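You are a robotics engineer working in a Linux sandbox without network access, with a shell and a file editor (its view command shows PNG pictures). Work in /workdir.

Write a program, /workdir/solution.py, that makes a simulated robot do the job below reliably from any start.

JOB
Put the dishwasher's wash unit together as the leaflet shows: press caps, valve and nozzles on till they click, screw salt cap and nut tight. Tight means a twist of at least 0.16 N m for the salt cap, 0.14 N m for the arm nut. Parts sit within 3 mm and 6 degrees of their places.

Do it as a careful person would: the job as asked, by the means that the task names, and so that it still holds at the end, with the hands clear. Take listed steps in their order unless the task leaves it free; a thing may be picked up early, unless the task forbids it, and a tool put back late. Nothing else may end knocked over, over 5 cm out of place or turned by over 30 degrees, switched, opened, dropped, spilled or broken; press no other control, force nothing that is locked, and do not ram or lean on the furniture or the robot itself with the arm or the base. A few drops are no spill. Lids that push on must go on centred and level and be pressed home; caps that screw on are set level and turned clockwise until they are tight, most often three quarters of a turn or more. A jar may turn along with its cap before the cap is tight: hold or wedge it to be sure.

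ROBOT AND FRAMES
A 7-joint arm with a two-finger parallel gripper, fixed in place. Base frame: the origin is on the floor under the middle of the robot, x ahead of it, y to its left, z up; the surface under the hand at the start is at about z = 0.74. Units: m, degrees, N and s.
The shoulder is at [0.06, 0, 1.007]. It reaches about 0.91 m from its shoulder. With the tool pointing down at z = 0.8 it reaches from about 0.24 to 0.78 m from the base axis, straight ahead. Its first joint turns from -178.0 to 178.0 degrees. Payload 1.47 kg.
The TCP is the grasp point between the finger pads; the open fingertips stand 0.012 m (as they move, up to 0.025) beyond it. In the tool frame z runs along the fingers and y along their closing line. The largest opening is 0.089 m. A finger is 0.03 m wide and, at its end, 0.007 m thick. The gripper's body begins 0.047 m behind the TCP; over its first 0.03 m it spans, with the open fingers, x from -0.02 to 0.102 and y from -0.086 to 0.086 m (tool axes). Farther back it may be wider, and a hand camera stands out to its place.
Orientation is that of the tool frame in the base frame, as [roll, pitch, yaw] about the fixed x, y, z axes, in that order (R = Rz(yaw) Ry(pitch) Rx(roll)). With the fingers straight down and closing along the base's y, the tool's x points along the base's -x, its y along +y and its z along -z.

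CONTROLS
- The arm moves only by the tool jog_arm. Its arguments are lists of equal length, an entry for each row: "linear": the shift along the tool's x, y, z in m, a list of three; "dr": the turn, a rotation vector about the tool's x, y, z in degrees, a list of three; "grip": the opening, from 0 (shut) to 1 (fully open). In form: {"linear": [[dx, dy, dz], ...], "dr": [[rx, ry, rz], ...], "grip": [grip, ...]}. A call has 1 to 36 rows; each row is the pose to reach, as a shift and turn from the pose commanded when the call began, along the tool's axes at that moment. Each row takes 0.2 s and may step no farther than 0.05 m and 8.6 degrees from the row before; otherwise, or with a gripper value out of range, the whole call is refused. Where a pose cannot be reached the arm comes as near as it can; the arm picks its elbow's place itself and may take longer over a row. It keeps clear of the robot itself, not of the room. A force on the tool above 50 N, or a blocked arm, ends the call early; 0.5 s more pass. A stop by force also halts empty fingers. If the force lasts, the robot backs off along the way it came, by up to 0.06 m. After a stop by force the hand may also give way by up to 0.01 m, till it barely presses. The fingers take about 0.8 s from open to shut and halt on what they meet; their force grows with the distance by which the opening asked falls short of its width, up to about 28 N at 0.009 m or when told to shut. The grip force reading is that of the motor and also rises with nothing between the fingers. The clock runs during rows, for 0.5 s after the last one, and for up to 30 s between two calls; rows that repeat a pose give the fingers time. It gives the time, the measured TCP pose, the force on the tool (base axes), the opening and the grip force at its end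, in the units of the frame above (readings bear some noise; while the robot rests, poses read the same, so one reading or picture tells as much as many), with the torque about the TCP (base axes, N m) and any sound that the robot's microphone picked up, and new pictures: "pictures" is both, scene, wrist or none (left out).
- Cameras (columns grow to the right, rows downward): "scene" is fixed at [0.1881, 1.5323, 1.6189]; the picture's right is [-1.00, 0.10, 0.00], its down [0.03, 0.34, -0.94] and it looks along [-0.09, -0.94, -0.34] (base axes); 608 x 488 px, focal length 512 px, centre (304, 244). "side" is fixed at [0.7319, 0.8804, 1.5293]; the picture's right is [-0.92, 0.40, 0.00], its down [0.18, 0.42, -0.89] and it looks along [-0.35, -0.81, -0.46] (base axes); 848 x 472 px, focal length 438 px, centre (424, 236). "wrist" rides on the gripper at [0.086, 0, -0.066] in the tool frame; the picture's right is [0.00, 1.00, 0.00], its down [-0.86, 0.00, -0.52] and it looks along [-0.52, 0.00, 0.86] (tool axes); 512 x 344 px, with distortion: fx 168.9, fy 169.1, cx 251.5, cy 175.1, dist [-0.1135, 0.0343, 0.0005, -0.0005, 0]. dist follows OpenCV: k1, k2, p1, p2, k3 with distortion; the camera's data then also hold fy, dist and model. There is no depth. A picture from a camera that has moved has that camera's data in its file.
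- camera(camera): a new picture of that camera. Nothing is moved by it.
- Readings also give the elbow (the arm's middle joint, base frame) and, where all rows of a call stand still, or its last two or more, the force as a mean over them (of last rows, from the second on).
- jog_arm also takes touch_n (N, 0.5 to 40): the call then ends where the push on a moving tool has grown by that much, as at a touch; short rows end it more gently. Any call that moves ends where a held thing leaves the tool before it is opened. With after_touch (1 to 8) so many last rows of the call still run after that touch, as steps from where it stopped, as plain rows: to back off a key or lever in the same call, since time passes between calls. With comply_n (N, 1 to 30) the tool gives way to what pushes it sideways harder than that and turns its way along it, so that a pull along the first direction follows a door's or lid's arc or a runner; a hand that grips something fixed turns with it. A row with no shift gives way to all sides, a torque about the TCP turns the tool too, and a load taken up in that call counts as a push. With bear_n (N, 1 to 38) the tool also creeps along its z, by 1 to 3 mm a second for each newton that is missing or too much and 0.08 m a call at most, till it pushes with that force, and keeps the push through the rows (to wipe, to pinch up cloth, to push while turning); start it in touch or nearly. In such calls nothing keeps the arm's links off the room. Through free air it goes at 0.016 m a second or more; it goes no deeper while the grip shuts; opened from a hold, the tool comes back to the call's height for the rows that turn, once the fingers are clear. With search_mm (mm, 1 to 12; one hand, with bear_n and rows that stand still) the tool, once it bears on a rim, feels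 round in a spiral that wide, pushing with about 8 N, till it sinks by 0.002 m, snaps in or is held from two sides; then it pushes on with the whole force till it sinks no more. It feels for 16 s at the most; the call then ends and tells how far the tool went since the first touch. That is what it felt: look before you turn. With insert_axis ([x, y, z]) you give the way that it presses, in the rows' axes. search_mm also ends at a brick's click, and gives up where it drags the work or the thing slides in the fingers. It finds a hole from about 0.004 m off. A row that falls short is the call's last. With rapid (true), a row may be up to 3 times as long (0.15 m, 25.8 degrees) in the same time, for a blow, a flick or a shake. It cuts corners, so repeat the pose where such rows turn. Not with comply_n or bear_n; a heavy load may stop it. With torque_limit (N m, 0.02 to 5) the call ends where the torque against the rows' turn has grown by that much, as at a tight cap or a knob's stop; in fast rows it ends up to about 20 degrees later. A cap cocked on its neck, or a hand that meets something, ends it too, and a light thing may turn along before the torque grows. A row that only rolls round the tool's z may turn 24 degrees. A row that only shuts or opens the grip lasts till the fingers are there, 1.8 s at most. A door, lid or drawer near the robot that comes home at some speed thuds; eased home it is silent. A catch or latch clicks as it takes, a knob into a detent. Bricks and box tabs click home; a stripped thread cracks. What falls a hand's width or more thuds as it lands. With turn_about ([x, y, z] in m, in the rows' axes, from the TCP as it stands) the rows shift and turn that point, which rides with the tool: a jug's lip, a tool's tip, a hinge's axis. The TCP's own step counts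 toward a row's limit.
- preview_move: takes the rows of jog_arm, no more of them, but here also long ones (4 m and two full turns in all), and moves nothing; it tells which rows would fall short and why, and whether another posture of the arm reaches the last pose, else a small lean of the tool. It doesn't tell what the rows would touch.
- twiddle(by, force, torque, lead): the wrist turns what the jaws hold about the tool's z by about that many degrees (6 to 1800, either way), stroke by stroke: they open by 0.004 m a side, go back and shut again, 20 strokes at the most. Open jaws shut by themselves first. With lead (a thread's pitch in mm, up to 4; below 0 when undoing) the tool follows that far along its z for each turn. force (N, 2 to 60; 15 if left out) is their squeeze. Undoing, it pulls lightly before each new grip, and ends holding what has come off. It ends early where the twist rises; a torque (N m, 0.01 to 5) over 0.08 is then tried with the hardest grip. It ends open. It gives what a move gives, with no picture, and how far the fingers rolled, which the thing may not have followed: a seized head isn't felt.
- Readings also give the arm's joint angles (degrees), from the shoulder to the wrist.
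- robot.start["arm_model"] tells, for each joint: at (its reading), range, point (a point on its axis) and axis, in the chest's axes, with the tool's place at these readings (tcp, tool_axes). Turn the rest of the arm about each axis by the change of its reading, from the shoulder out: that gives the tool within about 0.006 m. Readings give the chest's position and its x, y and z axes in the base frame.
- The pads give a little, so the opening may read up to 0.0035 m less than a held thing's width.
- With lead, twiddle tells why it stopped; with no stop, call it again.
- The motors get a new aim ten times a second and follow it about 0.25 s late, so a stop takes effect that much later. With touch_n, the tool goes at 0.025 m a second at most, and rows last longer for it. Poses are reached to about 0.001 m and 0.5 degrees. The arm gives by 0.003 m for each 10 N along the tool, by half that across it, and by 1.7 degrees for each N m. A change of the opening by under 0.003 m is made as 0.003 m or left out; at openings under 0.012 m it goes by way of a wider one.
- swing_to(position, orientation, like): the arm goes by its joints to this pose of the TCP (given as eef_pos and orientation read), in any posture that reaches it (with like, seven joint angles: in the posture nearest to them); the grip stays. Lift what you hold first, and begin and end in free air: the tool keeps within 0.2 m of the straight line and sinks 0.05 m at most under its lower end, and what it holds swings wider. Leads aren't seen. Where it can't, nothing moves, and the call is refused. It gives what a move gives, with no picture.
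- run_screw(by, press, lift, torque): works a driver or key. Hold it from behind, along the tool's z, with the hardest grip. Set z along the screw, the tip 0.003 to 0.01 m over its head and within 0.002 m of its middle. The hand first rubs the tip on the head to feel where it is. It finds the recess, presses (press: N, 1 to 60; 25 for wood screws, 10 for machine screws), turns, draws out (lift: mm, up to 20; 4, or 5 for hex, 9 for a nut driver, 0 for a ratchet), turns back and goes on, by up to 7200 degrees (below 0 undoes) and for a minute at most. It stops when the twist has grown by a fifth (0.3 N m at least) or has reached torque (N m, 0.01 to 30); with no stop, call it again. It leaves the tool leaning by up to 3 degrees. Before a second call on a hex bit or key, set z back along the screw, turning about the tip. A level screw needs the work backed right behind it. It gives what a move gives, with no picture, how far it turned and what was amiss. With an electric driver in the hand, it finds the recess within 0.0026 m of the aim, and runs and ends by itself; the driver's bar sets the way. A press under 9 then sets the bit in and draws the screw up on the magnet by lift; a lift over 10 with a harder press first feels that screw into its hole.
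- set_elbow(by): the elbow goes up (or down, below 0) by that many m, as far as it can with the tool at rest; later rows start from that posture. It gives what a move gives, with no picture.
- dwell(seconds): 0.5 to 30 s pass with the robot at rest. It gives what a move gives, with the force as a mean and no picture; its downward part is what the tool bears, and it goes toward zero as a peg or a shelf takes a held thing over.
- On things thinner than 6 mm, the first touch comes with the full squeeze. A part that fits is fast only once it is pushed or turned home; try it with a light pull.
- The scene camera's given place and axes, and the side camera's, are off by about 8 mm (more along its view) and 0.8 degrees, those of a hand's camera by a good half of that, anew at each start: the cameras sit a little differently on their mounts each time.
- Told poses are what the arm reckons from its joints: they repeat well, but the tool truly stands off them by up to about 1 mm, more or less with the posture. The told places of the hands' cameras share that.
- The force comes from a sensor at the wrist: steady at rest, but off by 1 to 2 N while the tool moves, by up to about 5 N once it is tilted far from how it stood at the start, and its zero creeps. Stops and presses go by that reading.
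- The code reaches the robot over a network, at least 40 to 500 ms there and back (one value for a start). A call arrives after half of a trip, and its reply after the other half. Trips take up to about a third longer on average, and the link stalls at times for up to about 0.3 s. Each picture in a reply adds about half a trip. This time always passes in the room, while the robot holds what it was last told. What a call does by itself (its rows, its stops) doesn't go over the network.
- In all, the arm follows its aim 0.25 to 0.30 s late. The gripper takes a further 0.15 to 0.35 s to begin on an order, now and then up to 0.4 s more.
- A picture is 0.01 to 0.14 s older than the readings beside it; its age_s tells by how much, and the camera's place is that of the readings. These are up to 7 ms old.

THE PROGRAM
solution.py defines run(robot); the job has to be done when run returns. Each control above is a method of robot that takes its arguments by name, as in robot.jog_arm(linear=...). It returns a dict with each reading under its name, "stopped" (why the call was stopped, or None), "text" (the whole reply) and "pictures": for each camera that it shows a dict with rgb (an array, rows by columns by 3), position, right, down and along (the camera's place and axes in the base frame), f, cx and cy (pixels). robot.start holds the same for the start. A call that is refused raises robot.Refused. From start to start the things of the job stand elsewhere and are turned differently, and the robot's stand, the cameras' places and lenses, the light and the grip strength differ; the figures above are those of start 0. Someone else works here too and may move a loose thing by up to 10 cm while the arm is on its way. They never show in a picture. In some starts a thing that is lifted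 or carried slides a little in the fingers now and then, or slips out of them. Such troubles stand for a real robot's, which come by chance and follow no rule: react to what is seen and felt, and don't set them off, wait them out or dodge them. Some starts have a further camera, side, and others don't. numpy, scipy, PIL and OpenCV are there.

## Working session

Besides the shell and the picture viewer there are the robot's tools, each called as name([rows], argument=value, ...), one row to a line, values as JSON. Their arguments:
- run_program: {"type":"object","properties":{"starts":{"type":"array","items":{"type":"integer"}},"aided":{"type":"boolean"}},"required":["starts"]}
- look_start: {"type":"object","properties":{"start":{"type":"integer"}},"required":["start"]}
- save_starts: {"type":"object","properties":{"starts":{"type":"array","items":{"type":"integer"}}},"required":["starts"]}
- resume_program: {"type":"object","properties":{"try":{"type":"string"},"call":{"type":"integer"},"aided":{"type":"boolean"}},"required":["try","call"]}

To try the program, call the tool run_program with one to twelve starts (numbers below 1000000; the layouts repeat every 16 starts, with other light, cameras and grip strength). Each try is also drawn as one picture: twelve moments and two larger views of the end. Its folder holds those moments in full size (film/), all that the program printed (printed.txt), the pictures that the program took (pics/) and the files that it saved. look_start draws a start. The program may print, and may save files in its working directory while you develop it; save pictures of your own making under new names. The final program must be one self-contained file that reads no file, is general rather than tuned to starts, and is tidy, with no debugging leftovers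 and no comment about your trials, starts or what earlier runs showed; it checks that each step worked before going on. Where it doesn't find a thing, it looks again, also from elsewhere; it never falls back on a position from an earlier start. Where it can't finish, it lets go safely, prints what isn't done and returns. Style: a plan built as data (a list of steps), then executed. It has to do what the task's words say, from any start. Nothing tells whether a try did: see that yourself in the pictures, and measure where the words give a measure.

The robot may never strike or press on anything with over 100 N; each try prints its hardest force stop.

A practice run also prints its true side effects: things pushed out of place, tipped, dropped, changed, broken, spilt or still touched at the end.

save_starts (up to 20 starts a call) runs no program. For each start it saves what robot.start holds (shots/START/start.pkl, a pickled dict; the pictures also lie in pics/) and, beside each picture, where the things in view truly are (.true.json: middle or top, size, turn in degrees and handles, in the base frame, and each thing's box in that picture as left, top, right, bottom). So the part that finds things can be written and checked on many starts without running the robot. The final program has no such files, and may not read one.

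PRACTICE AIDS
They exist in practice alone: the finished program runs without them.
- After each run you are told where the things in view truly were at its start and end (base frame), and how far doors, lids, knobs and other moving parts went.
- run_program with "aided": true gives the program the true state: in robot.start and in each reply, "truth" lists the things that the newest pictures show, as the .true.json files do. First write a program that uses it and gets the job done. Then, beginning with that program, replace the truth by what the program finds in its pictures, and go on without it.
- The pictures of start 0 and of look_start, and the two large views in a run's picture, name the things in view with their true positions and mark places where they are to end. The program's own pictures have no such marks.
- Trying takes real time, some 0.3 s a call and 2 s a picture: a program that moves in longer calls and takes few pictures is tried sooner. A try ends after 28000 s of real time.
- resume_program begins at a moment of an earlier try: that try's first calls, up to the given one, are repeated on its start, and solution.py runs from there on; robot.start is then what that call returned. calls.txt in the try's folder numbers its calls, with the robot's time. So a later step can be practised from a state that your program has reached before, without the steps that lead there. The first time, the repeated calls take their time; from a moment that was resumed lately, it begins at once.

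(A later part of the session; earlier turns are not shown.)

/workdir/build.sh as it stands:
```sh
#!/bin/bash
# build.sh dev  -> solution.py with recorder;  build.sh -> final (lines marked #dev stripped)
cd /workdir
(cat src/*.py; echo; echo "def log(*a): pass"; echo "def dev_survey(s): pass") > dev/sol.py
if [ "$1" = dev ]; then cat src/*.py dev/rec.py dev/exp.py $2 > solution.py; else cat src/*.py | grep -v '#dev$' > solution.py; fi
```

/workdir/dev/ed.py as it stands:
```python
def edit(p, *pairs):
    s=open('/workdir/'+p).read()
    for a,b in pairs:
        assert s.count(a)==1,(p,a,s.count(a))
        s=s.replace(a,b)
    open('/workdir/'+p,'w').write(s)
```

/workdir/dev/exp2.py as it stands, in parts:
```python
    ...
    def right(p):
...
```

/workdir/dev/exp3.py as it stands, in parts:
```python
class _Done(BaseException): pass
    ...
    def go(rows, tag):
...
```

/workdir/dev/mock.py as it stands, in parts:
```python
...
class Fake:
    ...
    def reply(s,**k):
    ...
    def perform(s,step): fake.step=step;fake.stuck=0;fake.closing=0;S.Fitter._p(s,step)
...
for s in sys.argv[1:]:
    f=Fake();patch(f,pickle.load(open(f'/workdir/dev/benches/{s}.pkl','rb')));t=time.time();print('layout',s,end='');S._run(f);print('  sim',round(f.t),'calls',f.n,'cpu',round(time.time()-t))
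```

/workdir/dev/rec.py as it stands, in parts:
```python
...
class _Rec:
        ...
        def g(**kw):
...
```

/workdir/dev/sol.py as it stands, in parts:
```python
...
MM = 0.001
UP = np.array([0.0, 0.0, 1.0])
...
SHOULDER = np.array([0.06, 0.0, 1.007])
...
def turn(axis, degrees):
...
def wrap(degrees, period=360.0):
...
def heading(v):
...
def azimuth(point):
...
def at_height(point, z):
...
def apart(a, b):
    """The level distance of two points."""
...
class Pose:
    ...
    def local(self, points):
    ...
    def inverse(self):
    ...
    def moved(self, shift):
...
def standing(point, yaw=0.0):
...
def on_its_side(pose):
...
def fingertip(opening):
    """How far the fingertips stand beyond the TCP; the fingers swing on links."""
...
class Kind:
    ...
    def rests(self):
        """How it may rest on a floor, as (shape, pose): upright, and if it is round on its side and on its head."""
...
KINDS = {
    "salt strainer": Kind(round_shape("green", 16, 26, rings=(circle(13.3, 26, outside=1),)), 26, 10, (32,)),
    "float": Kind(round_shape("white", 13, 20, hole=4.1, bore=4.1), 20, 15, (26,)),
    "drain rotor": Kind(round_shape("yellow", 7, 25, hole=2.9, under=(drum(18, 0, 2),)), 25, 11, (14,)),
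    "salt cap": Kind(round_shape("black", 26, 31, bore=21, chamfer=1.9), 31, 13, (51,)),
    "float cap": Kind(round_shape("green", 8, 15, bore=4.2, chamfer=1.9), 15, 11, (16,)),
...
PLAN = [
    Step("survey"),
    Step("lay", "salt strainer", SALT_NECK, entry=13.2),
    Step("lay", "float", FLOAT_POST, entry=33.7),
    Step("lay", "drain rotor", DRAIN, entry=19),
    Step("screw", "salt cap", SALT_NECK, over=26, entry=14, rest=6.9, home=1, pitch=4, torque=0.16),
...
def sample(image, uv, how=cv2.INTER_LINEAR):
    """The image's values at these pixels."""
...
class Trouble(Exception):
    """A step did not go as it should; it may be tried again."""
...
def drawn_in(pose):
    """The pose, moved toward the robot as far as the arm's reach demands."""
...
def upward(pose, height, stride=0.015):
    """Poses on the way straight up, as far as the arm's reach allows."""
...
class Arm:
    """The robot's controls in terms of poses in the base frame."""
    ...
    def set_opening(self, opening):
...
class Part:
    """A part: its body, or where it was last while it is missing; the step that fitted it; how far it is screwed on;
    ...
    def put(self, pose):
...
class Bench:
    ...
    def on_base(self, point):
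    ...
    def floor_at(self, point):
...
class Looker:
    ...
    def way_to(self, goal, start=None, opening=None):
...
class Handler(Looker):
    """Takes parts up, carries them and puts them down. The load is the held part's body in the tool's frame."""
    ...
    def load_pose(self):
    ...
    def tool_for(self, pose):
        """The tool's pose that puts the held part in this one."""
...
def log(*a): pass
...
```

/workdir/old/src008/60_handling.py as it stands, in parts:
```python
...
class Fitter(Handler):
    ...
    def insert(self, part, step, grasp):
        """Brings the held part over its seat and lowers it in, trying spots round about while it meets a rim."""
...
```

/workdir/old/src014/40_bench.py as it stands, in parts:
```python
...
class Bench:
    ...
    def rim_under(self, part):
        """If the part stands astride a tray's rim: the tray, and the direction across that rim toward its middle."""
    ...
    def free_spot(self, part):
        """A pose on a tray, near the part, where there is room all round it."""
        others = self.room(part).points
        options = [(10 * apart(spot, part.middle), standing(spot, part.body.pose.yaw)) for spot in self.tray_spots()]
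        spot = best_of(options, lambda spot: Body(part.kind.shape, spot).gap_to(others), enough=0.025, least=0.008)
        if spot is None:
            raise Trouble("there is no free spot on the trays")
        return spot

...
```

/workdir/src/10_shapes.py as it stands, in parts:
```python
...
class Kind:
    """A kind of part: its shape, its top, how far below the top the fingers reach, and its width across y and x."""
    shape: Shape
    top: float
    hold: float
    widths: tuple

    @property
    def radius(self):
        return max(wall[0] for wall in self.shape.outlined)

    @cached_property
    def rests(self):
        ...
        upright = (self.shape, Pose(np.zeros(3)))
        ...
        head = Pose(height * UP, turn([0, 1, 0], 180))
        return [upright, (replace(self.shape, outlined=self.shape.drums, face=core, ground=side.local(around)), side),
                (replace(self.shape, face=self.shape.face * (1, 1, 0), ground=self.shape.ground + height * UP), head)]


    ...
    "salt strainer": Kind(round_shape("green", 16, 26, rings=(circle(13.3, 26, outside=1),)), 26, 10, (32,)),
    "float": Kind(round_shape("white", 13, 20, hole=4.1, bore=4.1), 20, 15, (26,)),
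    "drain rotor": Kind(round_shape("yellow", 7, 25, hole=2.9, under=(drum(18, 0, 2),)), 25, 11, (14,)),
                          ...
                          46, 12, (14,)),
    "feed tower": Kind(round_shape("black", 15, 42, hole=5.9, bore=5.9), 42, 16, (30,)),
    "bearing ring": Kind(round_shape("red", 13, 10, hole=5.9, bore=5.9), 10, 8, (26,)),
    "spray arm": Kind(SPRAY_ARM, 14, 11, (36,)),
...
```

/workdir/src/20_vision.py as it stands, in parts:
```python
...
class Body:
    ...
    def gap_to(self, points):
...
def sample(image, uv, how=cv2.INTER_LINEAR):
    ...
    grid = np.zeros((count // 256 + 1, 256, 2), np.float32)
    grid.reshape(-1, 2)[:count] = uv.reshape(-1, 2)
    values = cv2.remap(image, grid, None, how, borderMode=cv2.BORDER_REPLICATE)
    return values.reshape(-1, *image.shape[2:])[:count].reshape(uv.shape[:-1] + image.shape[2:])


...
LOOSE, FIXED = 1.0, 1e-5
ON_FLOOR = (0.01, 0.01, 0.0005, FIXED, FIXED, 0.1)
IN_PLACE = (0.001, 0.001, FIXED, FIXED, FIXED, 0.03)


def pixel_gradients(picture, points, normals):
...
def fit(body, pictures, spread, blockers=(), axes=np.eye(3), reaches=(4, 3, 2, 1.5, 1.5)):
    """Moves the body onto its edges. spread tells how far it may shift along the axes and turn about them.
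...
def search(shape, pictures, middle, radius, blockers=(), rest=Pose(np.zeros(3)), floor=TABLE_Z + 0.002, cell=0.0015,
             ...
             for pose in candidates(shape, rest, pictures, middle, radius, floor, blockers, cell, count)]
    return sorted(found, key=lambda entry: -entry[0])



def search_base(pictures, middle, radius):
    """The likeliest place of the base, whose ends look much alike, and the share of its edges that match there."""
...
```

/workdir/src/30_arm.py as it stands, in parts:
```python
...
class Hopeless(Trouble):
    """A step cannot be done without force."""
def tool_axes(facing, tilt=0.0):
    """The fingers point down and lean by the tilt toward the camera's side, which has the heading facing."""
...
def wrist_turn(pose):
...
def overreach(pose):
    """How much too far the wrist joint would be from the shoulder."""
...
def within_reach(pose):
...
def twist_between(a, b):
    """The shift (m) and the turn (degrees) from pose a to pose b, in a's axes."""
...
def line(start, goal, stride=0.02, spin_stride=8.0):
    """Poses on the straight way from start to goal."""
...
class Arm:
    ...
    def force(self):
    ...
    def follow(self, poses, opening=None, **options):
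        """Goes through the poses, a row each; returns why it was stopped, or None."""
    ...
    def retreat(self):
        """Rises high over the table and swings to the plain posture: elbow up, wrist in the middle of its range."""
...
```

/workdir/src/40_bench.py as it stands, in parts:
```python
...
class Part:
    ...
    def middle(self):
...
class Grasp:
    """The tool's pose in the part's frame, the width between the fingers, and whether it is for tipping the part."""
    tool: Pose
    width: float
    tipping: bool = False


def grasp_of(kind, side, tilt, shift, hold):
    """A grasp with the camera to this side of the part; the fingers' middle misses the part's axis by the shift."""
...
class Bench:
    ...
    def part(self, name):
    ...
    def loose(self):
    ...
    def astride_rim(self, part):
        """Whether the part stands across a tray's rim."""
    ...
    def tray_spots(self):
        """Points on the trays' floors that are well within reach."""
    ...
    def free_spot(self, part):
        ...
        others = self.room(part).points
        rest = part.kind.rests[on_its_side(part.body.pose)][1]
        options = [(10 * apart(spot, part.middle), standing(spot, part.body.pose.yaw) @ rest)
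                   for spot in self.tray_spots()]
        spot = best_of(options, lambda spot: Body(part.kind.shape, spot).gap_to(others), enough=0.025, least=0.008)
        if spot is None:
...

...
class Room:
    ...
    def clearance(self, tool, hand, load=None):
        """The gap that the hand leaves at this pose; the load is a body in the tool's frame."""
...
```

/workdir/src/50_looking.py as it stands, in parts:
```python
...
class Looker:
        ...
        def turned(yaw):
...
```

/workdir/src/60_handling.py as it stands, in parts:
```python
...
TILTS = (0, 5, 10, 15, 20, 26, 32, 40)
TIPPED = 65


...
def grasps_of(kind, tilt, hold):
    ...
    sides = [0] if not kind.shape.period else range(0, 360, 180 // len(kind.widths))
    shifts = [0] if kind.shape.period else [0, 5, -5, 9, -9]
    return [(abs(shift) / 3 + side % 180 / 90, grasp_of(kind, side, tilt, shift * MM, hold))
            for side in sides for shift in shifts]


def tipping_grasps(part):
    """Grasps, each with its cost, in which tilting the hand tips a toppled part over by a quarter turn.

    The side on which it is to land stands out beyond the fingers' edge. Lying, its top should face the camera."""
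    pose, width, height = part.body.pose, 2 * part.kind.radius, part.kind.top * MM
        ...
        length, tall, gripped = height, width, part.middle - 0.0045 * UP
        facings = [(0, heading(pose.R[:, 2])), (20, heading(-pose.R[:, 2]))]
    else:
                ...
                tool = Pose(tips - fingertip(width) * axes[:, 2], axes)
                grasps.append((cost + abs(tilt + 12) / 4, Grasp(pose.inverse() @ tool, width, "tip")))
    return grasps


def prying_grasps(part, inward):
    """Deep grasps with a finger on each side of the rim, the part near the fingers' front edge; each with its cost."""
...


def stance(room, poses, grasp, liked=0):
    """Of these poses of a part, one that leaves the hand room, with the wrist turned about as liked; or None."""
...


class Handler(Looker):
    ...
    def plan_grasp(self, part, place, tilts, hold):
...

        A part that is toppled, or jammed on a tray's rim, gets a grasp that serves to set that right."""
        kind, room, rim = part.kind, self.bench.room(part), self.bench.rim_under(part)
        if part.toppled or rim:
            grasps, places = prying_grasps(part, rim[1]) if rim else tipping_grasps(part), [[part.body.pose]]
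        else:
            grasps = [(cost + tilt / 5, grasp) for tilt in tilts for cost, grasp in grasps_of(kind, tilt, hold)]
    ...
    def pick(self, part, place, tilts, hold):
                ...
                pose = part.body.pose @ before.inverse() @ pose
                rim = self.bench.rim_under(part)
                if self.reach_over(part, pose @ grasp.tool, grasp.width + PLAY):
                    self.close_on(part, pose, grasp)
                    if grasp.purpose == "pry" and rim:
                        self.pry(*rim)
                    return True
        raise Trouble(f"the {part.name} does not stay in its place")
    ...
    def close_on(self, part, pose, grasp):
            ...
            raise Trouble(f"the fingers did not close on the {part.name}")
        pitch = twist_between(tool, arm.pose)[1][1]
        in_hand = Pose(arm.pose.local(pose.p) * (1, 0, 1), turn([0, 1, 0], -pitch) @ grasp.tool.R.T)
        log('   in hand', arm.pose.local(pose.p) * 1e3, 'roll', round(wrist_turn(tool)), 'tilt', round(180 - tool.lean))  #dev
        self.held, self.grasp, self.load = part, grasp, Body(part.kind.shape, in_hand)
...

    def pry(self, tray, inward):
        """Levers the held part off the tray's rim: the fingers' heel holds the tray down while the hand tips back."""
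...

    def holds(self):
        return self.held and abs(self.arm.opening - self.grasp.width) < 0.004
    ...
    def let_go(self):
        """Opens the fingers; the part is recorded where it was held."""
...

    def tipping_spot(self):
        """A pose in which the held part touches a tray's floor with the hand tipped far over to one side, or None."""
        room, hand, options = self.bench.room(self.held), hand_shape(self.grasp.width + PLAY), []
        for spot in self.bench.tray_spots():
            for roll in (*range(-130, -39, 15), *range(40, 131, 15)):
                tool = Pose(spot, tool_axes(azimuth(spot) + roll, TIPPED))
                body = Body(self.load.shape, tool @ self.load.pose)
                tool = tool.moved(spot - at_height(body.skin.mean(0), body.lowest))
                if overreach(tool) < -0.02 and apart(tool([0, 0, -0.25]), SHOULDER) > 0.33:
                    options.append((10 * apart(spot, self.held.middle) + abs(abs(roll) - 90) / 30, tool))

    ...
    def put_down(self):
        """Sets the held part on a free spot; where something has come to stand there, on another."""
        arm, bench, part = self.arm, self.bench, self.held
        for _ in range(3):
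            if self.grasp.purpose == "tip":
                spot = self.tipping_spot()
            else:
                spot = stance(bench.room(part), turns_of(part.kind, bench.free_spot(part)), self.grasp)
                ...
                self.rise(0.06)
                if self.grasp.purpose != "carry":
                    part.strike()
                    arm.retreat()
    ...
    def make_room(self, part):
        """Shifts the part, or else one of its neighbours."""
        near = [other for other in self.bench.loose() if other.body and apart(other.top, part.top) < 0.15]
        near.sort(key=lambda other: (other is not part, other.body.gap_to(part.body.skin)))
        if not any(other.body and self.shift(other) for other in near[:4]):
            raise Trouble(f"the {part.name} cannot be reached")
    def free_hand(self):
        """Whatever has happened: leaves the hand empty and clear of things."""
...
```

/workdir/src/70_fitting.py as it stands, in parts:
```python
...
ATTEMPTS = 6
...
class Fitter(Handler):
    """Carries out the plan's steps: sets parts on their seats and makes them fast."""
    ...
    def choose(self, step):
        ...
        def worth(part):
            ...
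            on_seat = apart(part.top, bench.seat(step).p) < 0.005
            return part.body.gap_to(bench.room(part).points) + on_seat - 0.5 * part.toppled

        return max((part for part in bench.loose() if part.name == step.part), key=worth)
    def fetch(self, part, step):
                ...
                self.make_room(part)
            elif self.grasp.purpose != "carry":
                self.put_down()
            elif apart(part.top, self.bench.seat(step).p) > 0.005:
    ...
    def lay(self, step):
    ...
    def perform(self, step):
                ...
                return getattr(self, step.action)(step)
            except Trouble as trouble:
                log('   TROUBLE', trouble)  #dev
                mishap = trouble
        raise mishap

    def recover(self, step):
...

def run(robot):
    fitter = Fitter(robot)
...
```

```bash
cd /workdir && cat > /tmp/e1.py <<'EOF'
import sys; sys.path.insert(0,'/workdir/dev')
from ed import edit
import re
s=open('/workdir/src/60_handling.py').read()
a=s.index('def prying_grasps'); b=s.index('def stance')
s=s[:a]+'''def shifting_grasps(part):
    """Grasps, each with its cost, in which a toppled part is taken out of a tight place and set down as it lay."""
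    pose, width, floor = part.body.pose, 2 * part.kind.radius / MM, part.body.lowest
    tall, length = (width, part.kind.top) if on_its_side(pose) else (part.kind.top, width)
    frame = pose.inverse() @ standing(at_height(part.middle, floor), heading(pose.R[:, 2]))
    box = replace(part.kind, top=tall, widths=(width, length))
    grasps = [(15 + abs(shift) / 3 + tilt / 5, tilt, grasp_of(box, side, tilt, shift * MM, tall / 2 + 4))
              for side in range(0, 360, 90) for tilt in TILTS[::2] for shift in SHIFTS]
    return [(cost, Grasp(frame @ grasp.tool, grasp.width, tilt)) for cost, tilt, grasp in grasps]


'''+s[b:]
a=s.index('    def pry(self'); b=s.index('    def holds(self')
s=s[:a]+'''    def try_lift(self):
        """Lifts the held part by a little; if its tray comes along, sets both down again and lets go."""
        arm, start, name = self.arm, self.arm.aim, self.held.name
        arm.follow(line(start, start.moved(0.006 * UP), 0.002) + [start.moved(0.006 * UP)] * 3)
        log('   trial lift', arm.force)  #dev
        if arm.force[2] < -1.3:
            arm.follow(line(arm.aim, start, 0.002) + [start])
            self.let_go()
            raise Hopeless(f"a {name} is stuck fast on its tray's rim")

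'''+s[b:]
open('/workdir/src/60_handling.py','w').write(s)
edit('src/60_handling.py',
('''TIPPED = 65
''','''SHIFTS = (0, 5, -5, 9, -9)
TIPPED = 65
'''),
('''    shifts = [0] if kind.shape.period else [0, 5, -5, 9, -9]
''','''    shifts = [0] if kind.shape.period else SHIFTS
'''),
('''    The side on which it is to land stands out beyond the fingers' edge. Lying, its top should face the camera."""''',
 '''    The side on which it is to land stands out beyond the fingers' edge. Lying, its top faces the camera's side."""'''),
('''[(0, heading(pose.R[:, 2])), (20, heading(-pose.R[:, 2]))]''','''[(0, heading(pose.R[:, 2]))]'''),
('''Grasp(pose.inverse() @ tool, width, "tip")''','''Grasp(pose.inverse() @ tool, width, TIPPED)'''),
('''        A part that is toppled, or jammed on a tray's rim, gets a grasp that serves to set that right."""
        kind, room, rim = part.kind, self.bench.room(part), self.bench.rim_under(part)
        if part.toppled or rim:
            grasps, places = prying_grasps(part, rim[1]) if rim else tipping_grasps(part), [[part.body.pose]]
''','''        A toppled part gets a grasp that serves to right it."""
        kind, room = part.kind, self.bench.room(part)
        if part.toppled:
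            grasps, places = tipping_grasps(part) + shifting_grasps(part), [[part.body.pose]]
'''),
('''                rim = self.bench.rim_under(part)
''',''),
('''                    if grasp.purpose == "pry" and rim:
                        self.pry(*rim)
''','''                    if self.bench.astride_rim(part):
                        self.try_lift()
'''),
('''        pitch = twist_between(tool, arm.pose)[1][1]
        in_hand = Pose(arm.pose.local(pose.p) * (1, 0, 1), turn([0, 1, 0], -pitch) @ grasp.tool.R.T)
''','''        planned, pitch = grasp.tool.inverse(), twist_between(tool, arm.pose)[1][1]
        x, _, z = arm.pose.local(pose.p)
        in_hand = Pose(np.array([x, planned.p[1], z]), turn([0, 1, 0], -pitch) @ planned.R)
'''),
('''    def tipping_spot(self):
        """A pose in which the held part touches a tray's floor with the hand tipped far over to one side, or None."""
''','''    def landing_spot(self):
        """A pose in which the held part touches a tray's floor with the hand tilted to one side for landing, or None.

        If it lands on its side, its top does not point toward the robot."""
'''),
('''tool_axes(azimuth(spot) + roll, TIPPED))''','''tool_axes(azimuth(spot) + roll, self.grasp.landing))'''),
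('''                if overreach(tool) < -0.02 and apart(tool([0, 0, -0.25]), SHOULDER) > 0.33:
''','''                inward = on_its_side(body.pose) and abs(wrap(heading(body.pose.R[:, 2]) - azimuth(spot))) > 110
                if overreach(tool) < -0.02 and apart(tool([0, 0, -0.25]), SHOULDER) > 0.33 and not inward:
'''),
('''        arm, bench, part = self.arm, self.bench, self.held
        for _ in range(3):
            if self.grasp.purpose == "tip":
                spot = self.tipping_spot()
''','''        arm, bench, part, toppled = self.arm, self.bench, self.held, self.held.toppled
        for _ in range(3):
            if toppled:
                spot = self.landing_spot()
'''),
('''                if self.grasp.purpose != "carry":
''','''                if toppled:
'''),
('''        near = [other for other in self.bench.loose() if other.body and apart(other.top, part.top) < 0.15]
''','''        near = [other for other in self.bench.loose()
                if other.body and apart(other.top, part.top) < 0.15 and not self.bench.astride_rim(other)]
'''),
)
edit('src/40_bench.py',
('''    """The tool's pose in the part's frame, the width between the fingers, and whether it is for tipping the part."""
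''','''    """The tool's pose in the part's frame, the width between the fingers, and the tool's tilt as a toppled part lands."""
'''.replace("the width between the fingers","the fingers' opening")),
('''    tipping: bool = False
''','''    landing: float = 0
'''),
('''        rest = part.kind.rests[on_its_side(part.body.pose)][1]
        options = [(10 * apart(spot, part.middle), standing(spot, part.body.pose.yaw) @ rest)
                   for spot in self.tray_spots()]
''','''        options = [(10 * apart(spot, part.middle), standing(spot, part.body.pose.yaw)) for spot in self.tray_spots()]
'''))
edit('src/70_fitting.py',
('''            return part.body.gap_to(bench.room(part).points) + on_seat - 0.5 * part.toppled
''','''            gap = part.body.gap_to(bench.room(part).points)
            return gap + on_seat - 0.5 * part.toppled - 2 * bench.astride_rim(part)
'''),
('''            elif self.grasp.purpose != "carry":
''','''            elif part.toppled:
'''),
('''            except Trouble as trouble:
                log('   TROUBLE', trouble)  #dev
                mishap = trouble
        raise mishap
''','''            except Exception as trouble:
                log('   TROUBLE', trouble, '' if isinstance(trouble, Trouble) else __import__('traceback').format_exc())  #dev
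                if isinstance(trouble, Hopeless) or attempt == ATTEMPTS - 1:
                    raise
'''),
)
s=open('/workdir/src/70_fitting.py').read()
a=s.index('def run(robot):')
s=s[:a].rstrip('\n')+'''

    def stand_clear(self):
        """Lets go safely and takes the hand away; tells whether it could."""
        try:
            self.free_hand()
            self.arm.retreat()
        except Trouble as trouble:
            print(f"The hand could not be taken clear: {trouble}.")
            return False
        return True


def run(robot):
    """Works through the plan. No step builds on a nozzle, so one that cannot be fitted is left out."""
    fitter, undone = Fitter(robot), []
    for index, step in enumerate(PLAN):
        log('=====', step, step.at)  #dev
        try:
            fitter.perform(step)
        except Exception as trouble:
            print(f"Could not {step}: {trouble}.")
            log('   GIVEN UP')  #dev
            if step.part not in ('', 'feed tower', 'bearing ring', 'spray arm', 'arm nut'): fitter.stand_clear(); undone.append(step); continue  #dev
            if not (fitter.stand_clear() and step.on):
                undone += PLAN[index:]
                break
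            undone.append(step)
    print(f"Not done: {'; '.join(map(str, undone))}." if undone else "The wash unit is put together.")
'''
open('/workdir/src/70_fitting.py','w').write(s)
edit('src/20_vision.py',('''[:count]
    return sorted(found, key=lambda entry: -entry[0])
''' if False else '''    return sorted(found, key=lambda entry: -entry[0])



''','''    return sorted(found, key=lambda entry: -entry[0])


'''))
EOF
python3 /tmp/e1.py && ./build.sh dev && grep -n 'purpose\|rim_under\|tipping_spot' src/*.py; cat src/*.py | grep -v '#dev$' | awk 'length>120{print FILENAME": "FNR": "length": "$0}'; python3 dev/mock.py 2 9 12
```

```text
-: 738: 121:     grid = np.stack([*np.meshgrid(middle[0] + steps, middle[1] + steps), np.full((len(steps),) * 2, floor + height)], -1)
-: 742: 121:         weight = (rays[..., 2] / (rays ** 2).sum(-1)) ** 2 * (np.hypot(rays[..., 0], rays[..., 1]) < -1.7 * rays[..., 2])
-: 1412: 121:             return fit(body, [picture], (0.0003, 0.0003, 0.001, FIXED, 0.01, 0.05), blockers, body.pose.R, (2, 1.5, 1.5))
-: 1919: 121:         tips = Pose(0.013 * axes[:, 0] * (axes[2, 0] > 0.03) - fingertip(0) * axes[:, 2] + part.kind.top * MM * UP, axes)
-: 1960: 121:             if not within_reach(pose) or wrist_turn(pose) * np.sign(stride) < -140 or room.clearance(pose, hand) < 0.002:
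-: 2039: 121:             arm.follow([tool.turned(UP, -k * askew, hub) for k in np.linspace(0, 1, int(abs(askew) / 2) + 3)], touch_n=8)
layout 2   salt strainer gap 8.8 tilt 0 x 5;   salt cap gap 16.6 tilt 15 x -6;   sump sieve gap 33.7 tilt 10 x 0;The wash unit is put together.
  sim 860 calls 368 cpu 17
layout 9   salt strainer gap 20.5 tilt 10 x -4;   drain rotor gap 17.9 tilt 10 x -4;   salt cap gap 20.5 tilt 10 x -4;   float cap gap 17.8 tilt 10 x -4;   sump sieve gap 34.1 tilt 32 x 0;   sump sieve gap 20.4 tilt 5 x -2;   blue nozzle gap 1.3 tilt 5 x -11;   UNREACH press the blue nozzle 0.0068356670199285485 0.0
   UNREACH press the blue nozzle 0.0068356670199285485 0.0
   UNREACH press the blue nozzle 0.006527106280446726 0.0
   UNREACH press the blue nozzle 0.006221787764557285 0.0
   orange nozzle gap 5.8 tilt 15 x -6;The wash unit is put together.
  sim 852 calls 379 cpu 21
layout 12   salt cap gap 33.4 tilt 20 x -8;The wash unit is put together.
  sim 811 calls 349 cpu 14
```

```bash
cd /workdir && for f in runs/*/log.txt; do if grep -q 'left the tool' $f; then echo "== $f"; awk '/^=====/{h=$0} /left the tool/{print h; print prev; print $0} {prev=$0}' $f | cut -c1-330; fi; done
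```

```text
== runs/008_start9/log.txt
===== sump sieve (72, -52)
   seen -0.4 0.8 0.94 69 1.0
  #329 t657 jog_arm 12  p[155.0, 792.9, 859.3] F[0.4, -0.2, -0.3] Tz0.05 w0.0/20 j3,7 4,49 stopped in row 6: the held thing left the tool; the commanded pose is now the measured one
===== sump sieve (72, -52)
  #329 t657 jog_arm 12  p[155.0, 792.9, 859.3] F[0.4, -0.2, -0.3] Tz0.05 w0.0/20 j3,7 4,49 stopped in row 6: the held thing left the tool; the commanded pose is now the measured one
   TROUBLE the arm did not get there (stopped in row 6: the held thing left the tool; the commanded pose is now the measured one)
== runs/009_start0/log.txt
===== lay the coarse filter (-88, -50)
   seen -0.77 [ 0.   1.7 -0. ] 0.52 67
  #343 t777 jog_arm 19  p[528.2, -11.5, 883.1] F[0.2, -0.7, 0.0] Tz0.01 w0.0/23 j3,7 -49,-6 stopped in row 12: the held thing left the tool; the commanded pose is now the measured one
===== press the blue nozzle (77, 0)
  #903 t1900 jog_arm 1  p[504.6, 29.9, 808.4] F[-8.1, 1.9, 39.0] Tz-0.05 w26.5/17 j3,7 13,137 stops so far: 1, the hardest at 51 N
  #904 t1901 jog_arm 5  p[501.0, 24.5, 826.2] F[0.4, -1.2, 0.8] Tz-0.02 w16.5/0 j3,7 13,134 stops so far: 1, the hardest at 51 N stopped in row 4: the held thing left the tool; the commanded pose is now the measured one
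== runs/010_start12/log.txt
===== lay the feed tower (0, 0)
   seen 0.07 [-0.2  0.8  0. ] 0.93 58
  #46 t121 jog_arm 18  p[443.6, 308.0, 922.3] F[0.0, -0.7, -0.3] Tz-0.02 w0.0/23 j3,7 47,6 stopped in row 18: the held thing left the tool; the commanded pose is now the measured one
== runs/011_start24/log.txt
===== lay the spray arm (0, 0)
  #329 picture
  #330 t615 jog_arm 15  p[622.9, 146.4, 844.3] F[-0.1, 0.1, -0.2] Tz0.01 w0.0/23 j3,7 14,-25 stopped in row 5: the held thing left the tool; the commanded pose is now the measured one
== runs/011_start31/log.txt
===== press the blue nozzle (77, 0)
   TROUBLE the blue nozzle has slid in the fingers
  #498 t1018 jog_arm 16  p[474.4, 218.4, 936.5] F[-0.5, 0.5, 0.9] Tz-0.01 w0.0/23 j3,7 17,11 stopped in row 10: the held thing left the tool; the commanded pose is now the measured one
== runs/014_start15/log.txt
===== pry D
  #113 picture
  #114 t217 jog_arm 7  p[510.2, 171.1, 788.2] F[0.4, 0.1, -0.3] Tz0.00 w0.0/23 j3,7 1,66 stopped in row 5: the held thing left the tool; the commanded pose is now the measured one
== runs/014_start31/log.txt
===== pry D
  #147 picture
  #148 t279 jog_arm 7  p[512.6, 172.8, 789.8] F[0.0, -0.2, 0.3] Tz-0.01 w0.0/23 j3,7 -38,50 stopped in row 6: the held thing left the tool; the commanded pose is now the measured one
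== runs/014_start47/log.txt
===== pry D
  #60 picture
  #61 t148 jog_arm 7  p[511.9, 170.1, 787.7] F[0.5, 0.8, 0.6] Tz0.01 w0.0/21 j3,7 -2,66 stopped in row 4: the held thing left the tool; the commanded pose is now the measured one
```

```bash
cd /workdir && cat > dev/exp4.py <<'EOF'


import os as _os, random as _random
class _Done(BaseException): pass
_start = int((re.findall(r'start(\d+)', _os.getcwd()) or [0])[-1]); _rng = _random.Random(_start)
_steps = [s for s in PLAN if s.at]
_first_half = _start % 16 in _FIRST if '_FIRST' in globals() else 2 <= _start % 16 <= 7
PLAN[:] = PLAN[:1] + _steps[:10] if _first_half else PLAN[:1] + PLAN[11:]
_drops = _rng.sample(_steps[:10], 5) if _first_half else _rng.sample(_steps[10:14], 2) + _rng.sample(_steps[14:], 2)
_pending = [False]
_carry = Handler.carry_over
def _dropping(s, pose, height):
    if not _pending[0] or not s.bench.on_base(pose.p) and not apart(pose.p, s.bench.base.pose.p) < 0.15: return _carry(s, pose, height)
    _pending[0] = False
    lift = upward(s.arm.aim, 0.04)
    rows = lift + s.way_to(drawn_in(s.tool_for(pose).moved(height * UP)), lift[-1])
    k = _rng.randint(2, len(rows) - 2)
    s.arm.follow(rows[:k]); s.arm.follow(rows[k:k + 2], s.grasp.width + 0.012); s.arm.set_opening(0)
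    raise Trouble(f'FORCED DROP {s.held.name} at {s.load_pose.p * 1e3} floor {s.bench.floor_at(s.load_pose.p) * 1e3:.0f}')
Handler.carry_over = _dropping
_perform = Fitter.perform
def _with_drop(s, step):
    _pending[0] = step in _drops
    if step in _drops: _drops.remove(step)
    _perform(s, step)
Fitter.perform = _with_drop
_order = Arm.order
def _capped(s, control, **k):
    if s.reply['time'] > 1650: log('   CAPPED'); raise _Done
    _order(s, control, **k)
Arm.order = _capped
_run0 = _run
def _run(robot):
    try: _run0(robot)
    except _Done: pass
EOF
cat > /tmp/t.py <<'EOF'
import sys; sys.path.insert(0,'/workdir/dev')
from sol import *
import pickle
for name,k in KINDS.items():
    if k.shape.period: continue
    out=[]
    for shape,rest in k.rests[1:]:
        p=Part(name); p.put(standing((.5,.1,.744),40)@rest)
        t=tipping_grasps(p); sh=shifting_grasps(p)
        lows=[min((p.body.pose@g.tool)([x,0,fingertip(g.width)])[2] for x in(-.015,.015))-.744 for c,g in sh]
        out.append((len(t),len(sh),round(min(lows)*1e3,1),round(max(lows)*1e3,1),sorted({round(g.width*1e3) for c,g in sh})))
    print(name,out)
EOF
./build.sh dev dev/exp4.py && python3 /tmp/t.py && python3 -c "import solution"
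```

```text
salt strainer [(6, 80, np.float64(12.0), np.float64(12.0), [26, 32]), (55, 80, np.float64(9.0), np.float64(9.0), [32])]
float [(6, 80, np.float64(9.0), np.float64(9.0), [20, 26]), (44, 80, np.float64(6.0), np.float64(6.0), [26])]
drain rotor [(7, 80, np.float64(14.0), np.float64(14.0), [25, 36]), (44, 80, np.float64(8.5), np.float64(8.5), [36])]
salt cap [(7, 80, np.float64(22.0), np.float64(22.0), [31, 52]), (33, 80, np.float64(11.5), np.float64(11.5), [52])]
float cap [(4, 80, np.float64(4.0), np.float64(4.0), [15, 16]), (44, 80, np.float64(3.5), np.float64(3.5), [16])]
drain cover [(7, 80, np.float64(24.0), np.float64(24.0), [31, 56]), (33, 80, np.float64(12.0), np.float64(12.0), [56])]
fine filter [(7, 80, np.float64(22.6), np.float64(22.6), [32, 53]), (44, 80, np.float64(12.0), np.float64(12.0), [53])]
check valve [(2, 80, np.float64(4.0), np.float64(4.0), [16, 26]), (77, 80, np.float64(9.0), np.float64(9.0), [16])]
coarse filter [(6, 80, np.float64(18.3), np.float64(18.3), [45, 46]), (66, 80, np.float64(19.0), np.float64(19.0), [45])]
feed tower [(4, 80, np.float64(11.0), np.float64(11.0), [30, 42]), (77, 80, np.float64(17.0), np.float64(17.0), [30])]
bearing ring [(6, 80, np.float64(9.0), np.float64(9.0), [10, 26]), (0, 80, np.float64(1.0), np.float64(1.0), [26])]
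arm nut [(7, 80, np.float64(10.0), np.float64(10.0), [18, 28]), (33, 80, np.float64(5.0), np.float64(5.0), [28])]
blue nozzle [(3, 80, np.float64(4.0), np.float64(4.0), [16, 18]), (44, 80, np.float64(5.0), np.float64(5.0), [16])]
orange nozzle [(3, 80, np.float64(4.0), np.float64(4.0), [16, 18]), (44, 80, np.float64(5.0), np.float64(5.0), [16])]
```

```bash
cd /workdir && cat > /tmp/e2.py <<'EOF'
import sys; sys.path.insert(0,'/workdir/dev')
from ed import edit
edit('src/10_shapes.py',
('''    """A kind of part: its shape, its top, how far below the top the fingers reach, and its width across y and x."""
''','''    """A kind of part: its shape, its top, how far below the top the fingers reach, its width across y and x, and
    whether it is the same either way up."""
'''),
('''    widths: tuple

''','''    widths: tuple
    reversible: bool = False

'''),
('''        return [upright, (replace(self.shape, outlined=self.shape.drums, face=core, ground=side.local(around)), side),
                (replace(self.shape, face=self.shape.face * (1, 1, 0), ground=self.shape.ground + height * UP), head)]
''','''        lying = replace(self.shape, outlined=self.shape.drums, face=core, ground=side.local(around))
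        overturned = replace(self.shape, face=self.shape.face * (1, 1, 0), ground=self.shape.ground + height * UP)
        return [upright, (lying, side), (overturned, head)][:3 - self.reversible]
'''),
('bore=4.1), 20, 15, (26,))','bore=4.1), 20, 15, (26,), reversible=True)'),
('bore=5.9), 42, 16, (30,))','bore=5.9), 42, 16, (30,), reversible=True)'),
('bore=5.9), 10, 8, (26,))','bore=5.9), 10, 8, (26,), reversible=True)'),
)
edit('src/20_vision.py',
('''    grid = np.stack([*np.meshgrid(middle[0] + steps, middle[1] + steps), np.full((len(steps),) * 2, floor + height)], -1)
''','''    grid = np.stack(np.meshgrid(middle[0] + steps, middle[1] + steps, floor + height), -1)[:, :, 0]
'''),
('''        weight = (rays[..., 2] / (rays ** 2).sum(-1)) ** 2 * (np.hypot(rays[..., 0], rays[..., 1]) < -1.7 * rays[..., 2])
''','''        steep = np.hypot(rays[..., 0], rays[..., 1]) < -1.7 * rays[..., 2]
        weight = steep * (rays[..., 2] / (rays ** 2).sum(-1)) ** 2
'''))
edit('src/50_looking.py',
('''            return fit(body, [picture], (0.0003, 0.0003, 0.001, FIXED, 0.01, 0.05), blockers, body.pose.R, (2, 1.5, 1.5))
''','''            return fit(body, [picture], ON_SPINDLE, blockers, body.pose.R, (2, 1.5, 1.5))
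'''))
edit('src/20_vision.py',
('''IN_PLACE = (0.001, 0.001, FIXED, FIXED, FIXED, 0.03)
''','''IN_PLACE = (0.001, 0.001, FIXED, FIXED, FIXED, 0.03)
ON_SPINDLE = (0.0003, 0.0003, 0.001, FIXED, 0.01, 0.05)
'''))
edit('src/70_fitting.py',
('''        tips = Pose(0.013 * axes[:, 0] * (axes[2, 0] > 0.03) - fingertip(0) * axes[:, 2] + part.kind.top * MM * UP, axes)
''','''        to_lower_edge = 0.013 * axes[:, 0] * (axes[2, 0] > 0.03)
        tips = Pose(part.kind.top * MM * UP + to_lower_edge - fingertip(0) * axes[:, 2], axes)
'''),
('''            if not within_reach(pose) or wrist_turn(pose) * np.sign(stride) < -140 or room.clearance(pose, hand) < 0.002:
''','''            wound_up = wrist_turn(pose) * np.sign(stride) < -140
            if wound_up or not within_reach(pose) or room.clearance(pose, hand) < 0.002:
'''),
('''            arm.follow([tool.turned(UP, -k * askew, hub) for k in np.linspace(0, 1, int(abs(askew) / 2) + 3)], touch_n=8)
''','''            angles = np.linspace(0, -askew, int(abs(askew) / 2) + 3)
            arm.follow([tool.turned(UP, angle, hub) for angle in angles], touch_n=8)
'''))
EOF
python3 /tmp/e2.py && ./build.sh dev && python3 dev/mock.py 2 && python3 - <<'EOF'
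import numpy as np
steps=np.arange(-.1,.1,.01);m=[1,2];h=.7
a=np.stack([*np.meshgrid(m[0] + steps, m[1] + steps), np.full((len(steps),) * 2, h)], -1)
b=np.stack(np.meshgrid(m[0] + steps, m[1] + steps, h), -1)[:, :, 0]
print(a.shape,b.shape,np.array_equal(a,b))
EOF
./build.sh dev dev/exp4.py; mkdir -p old/src015; cp src/* old/src015/
```

```text
layout 2   salt strainer gap 8.8 tilt 0 x 5;   salt cap gap 16.6 tilt 15 x -6;   sump sieve gap 33.7 tilt 10 x 0;The wash unit is put together.
  sim 860 calls 368 cpu 15
(20, 20, 3) (20, 20, 3) True
```

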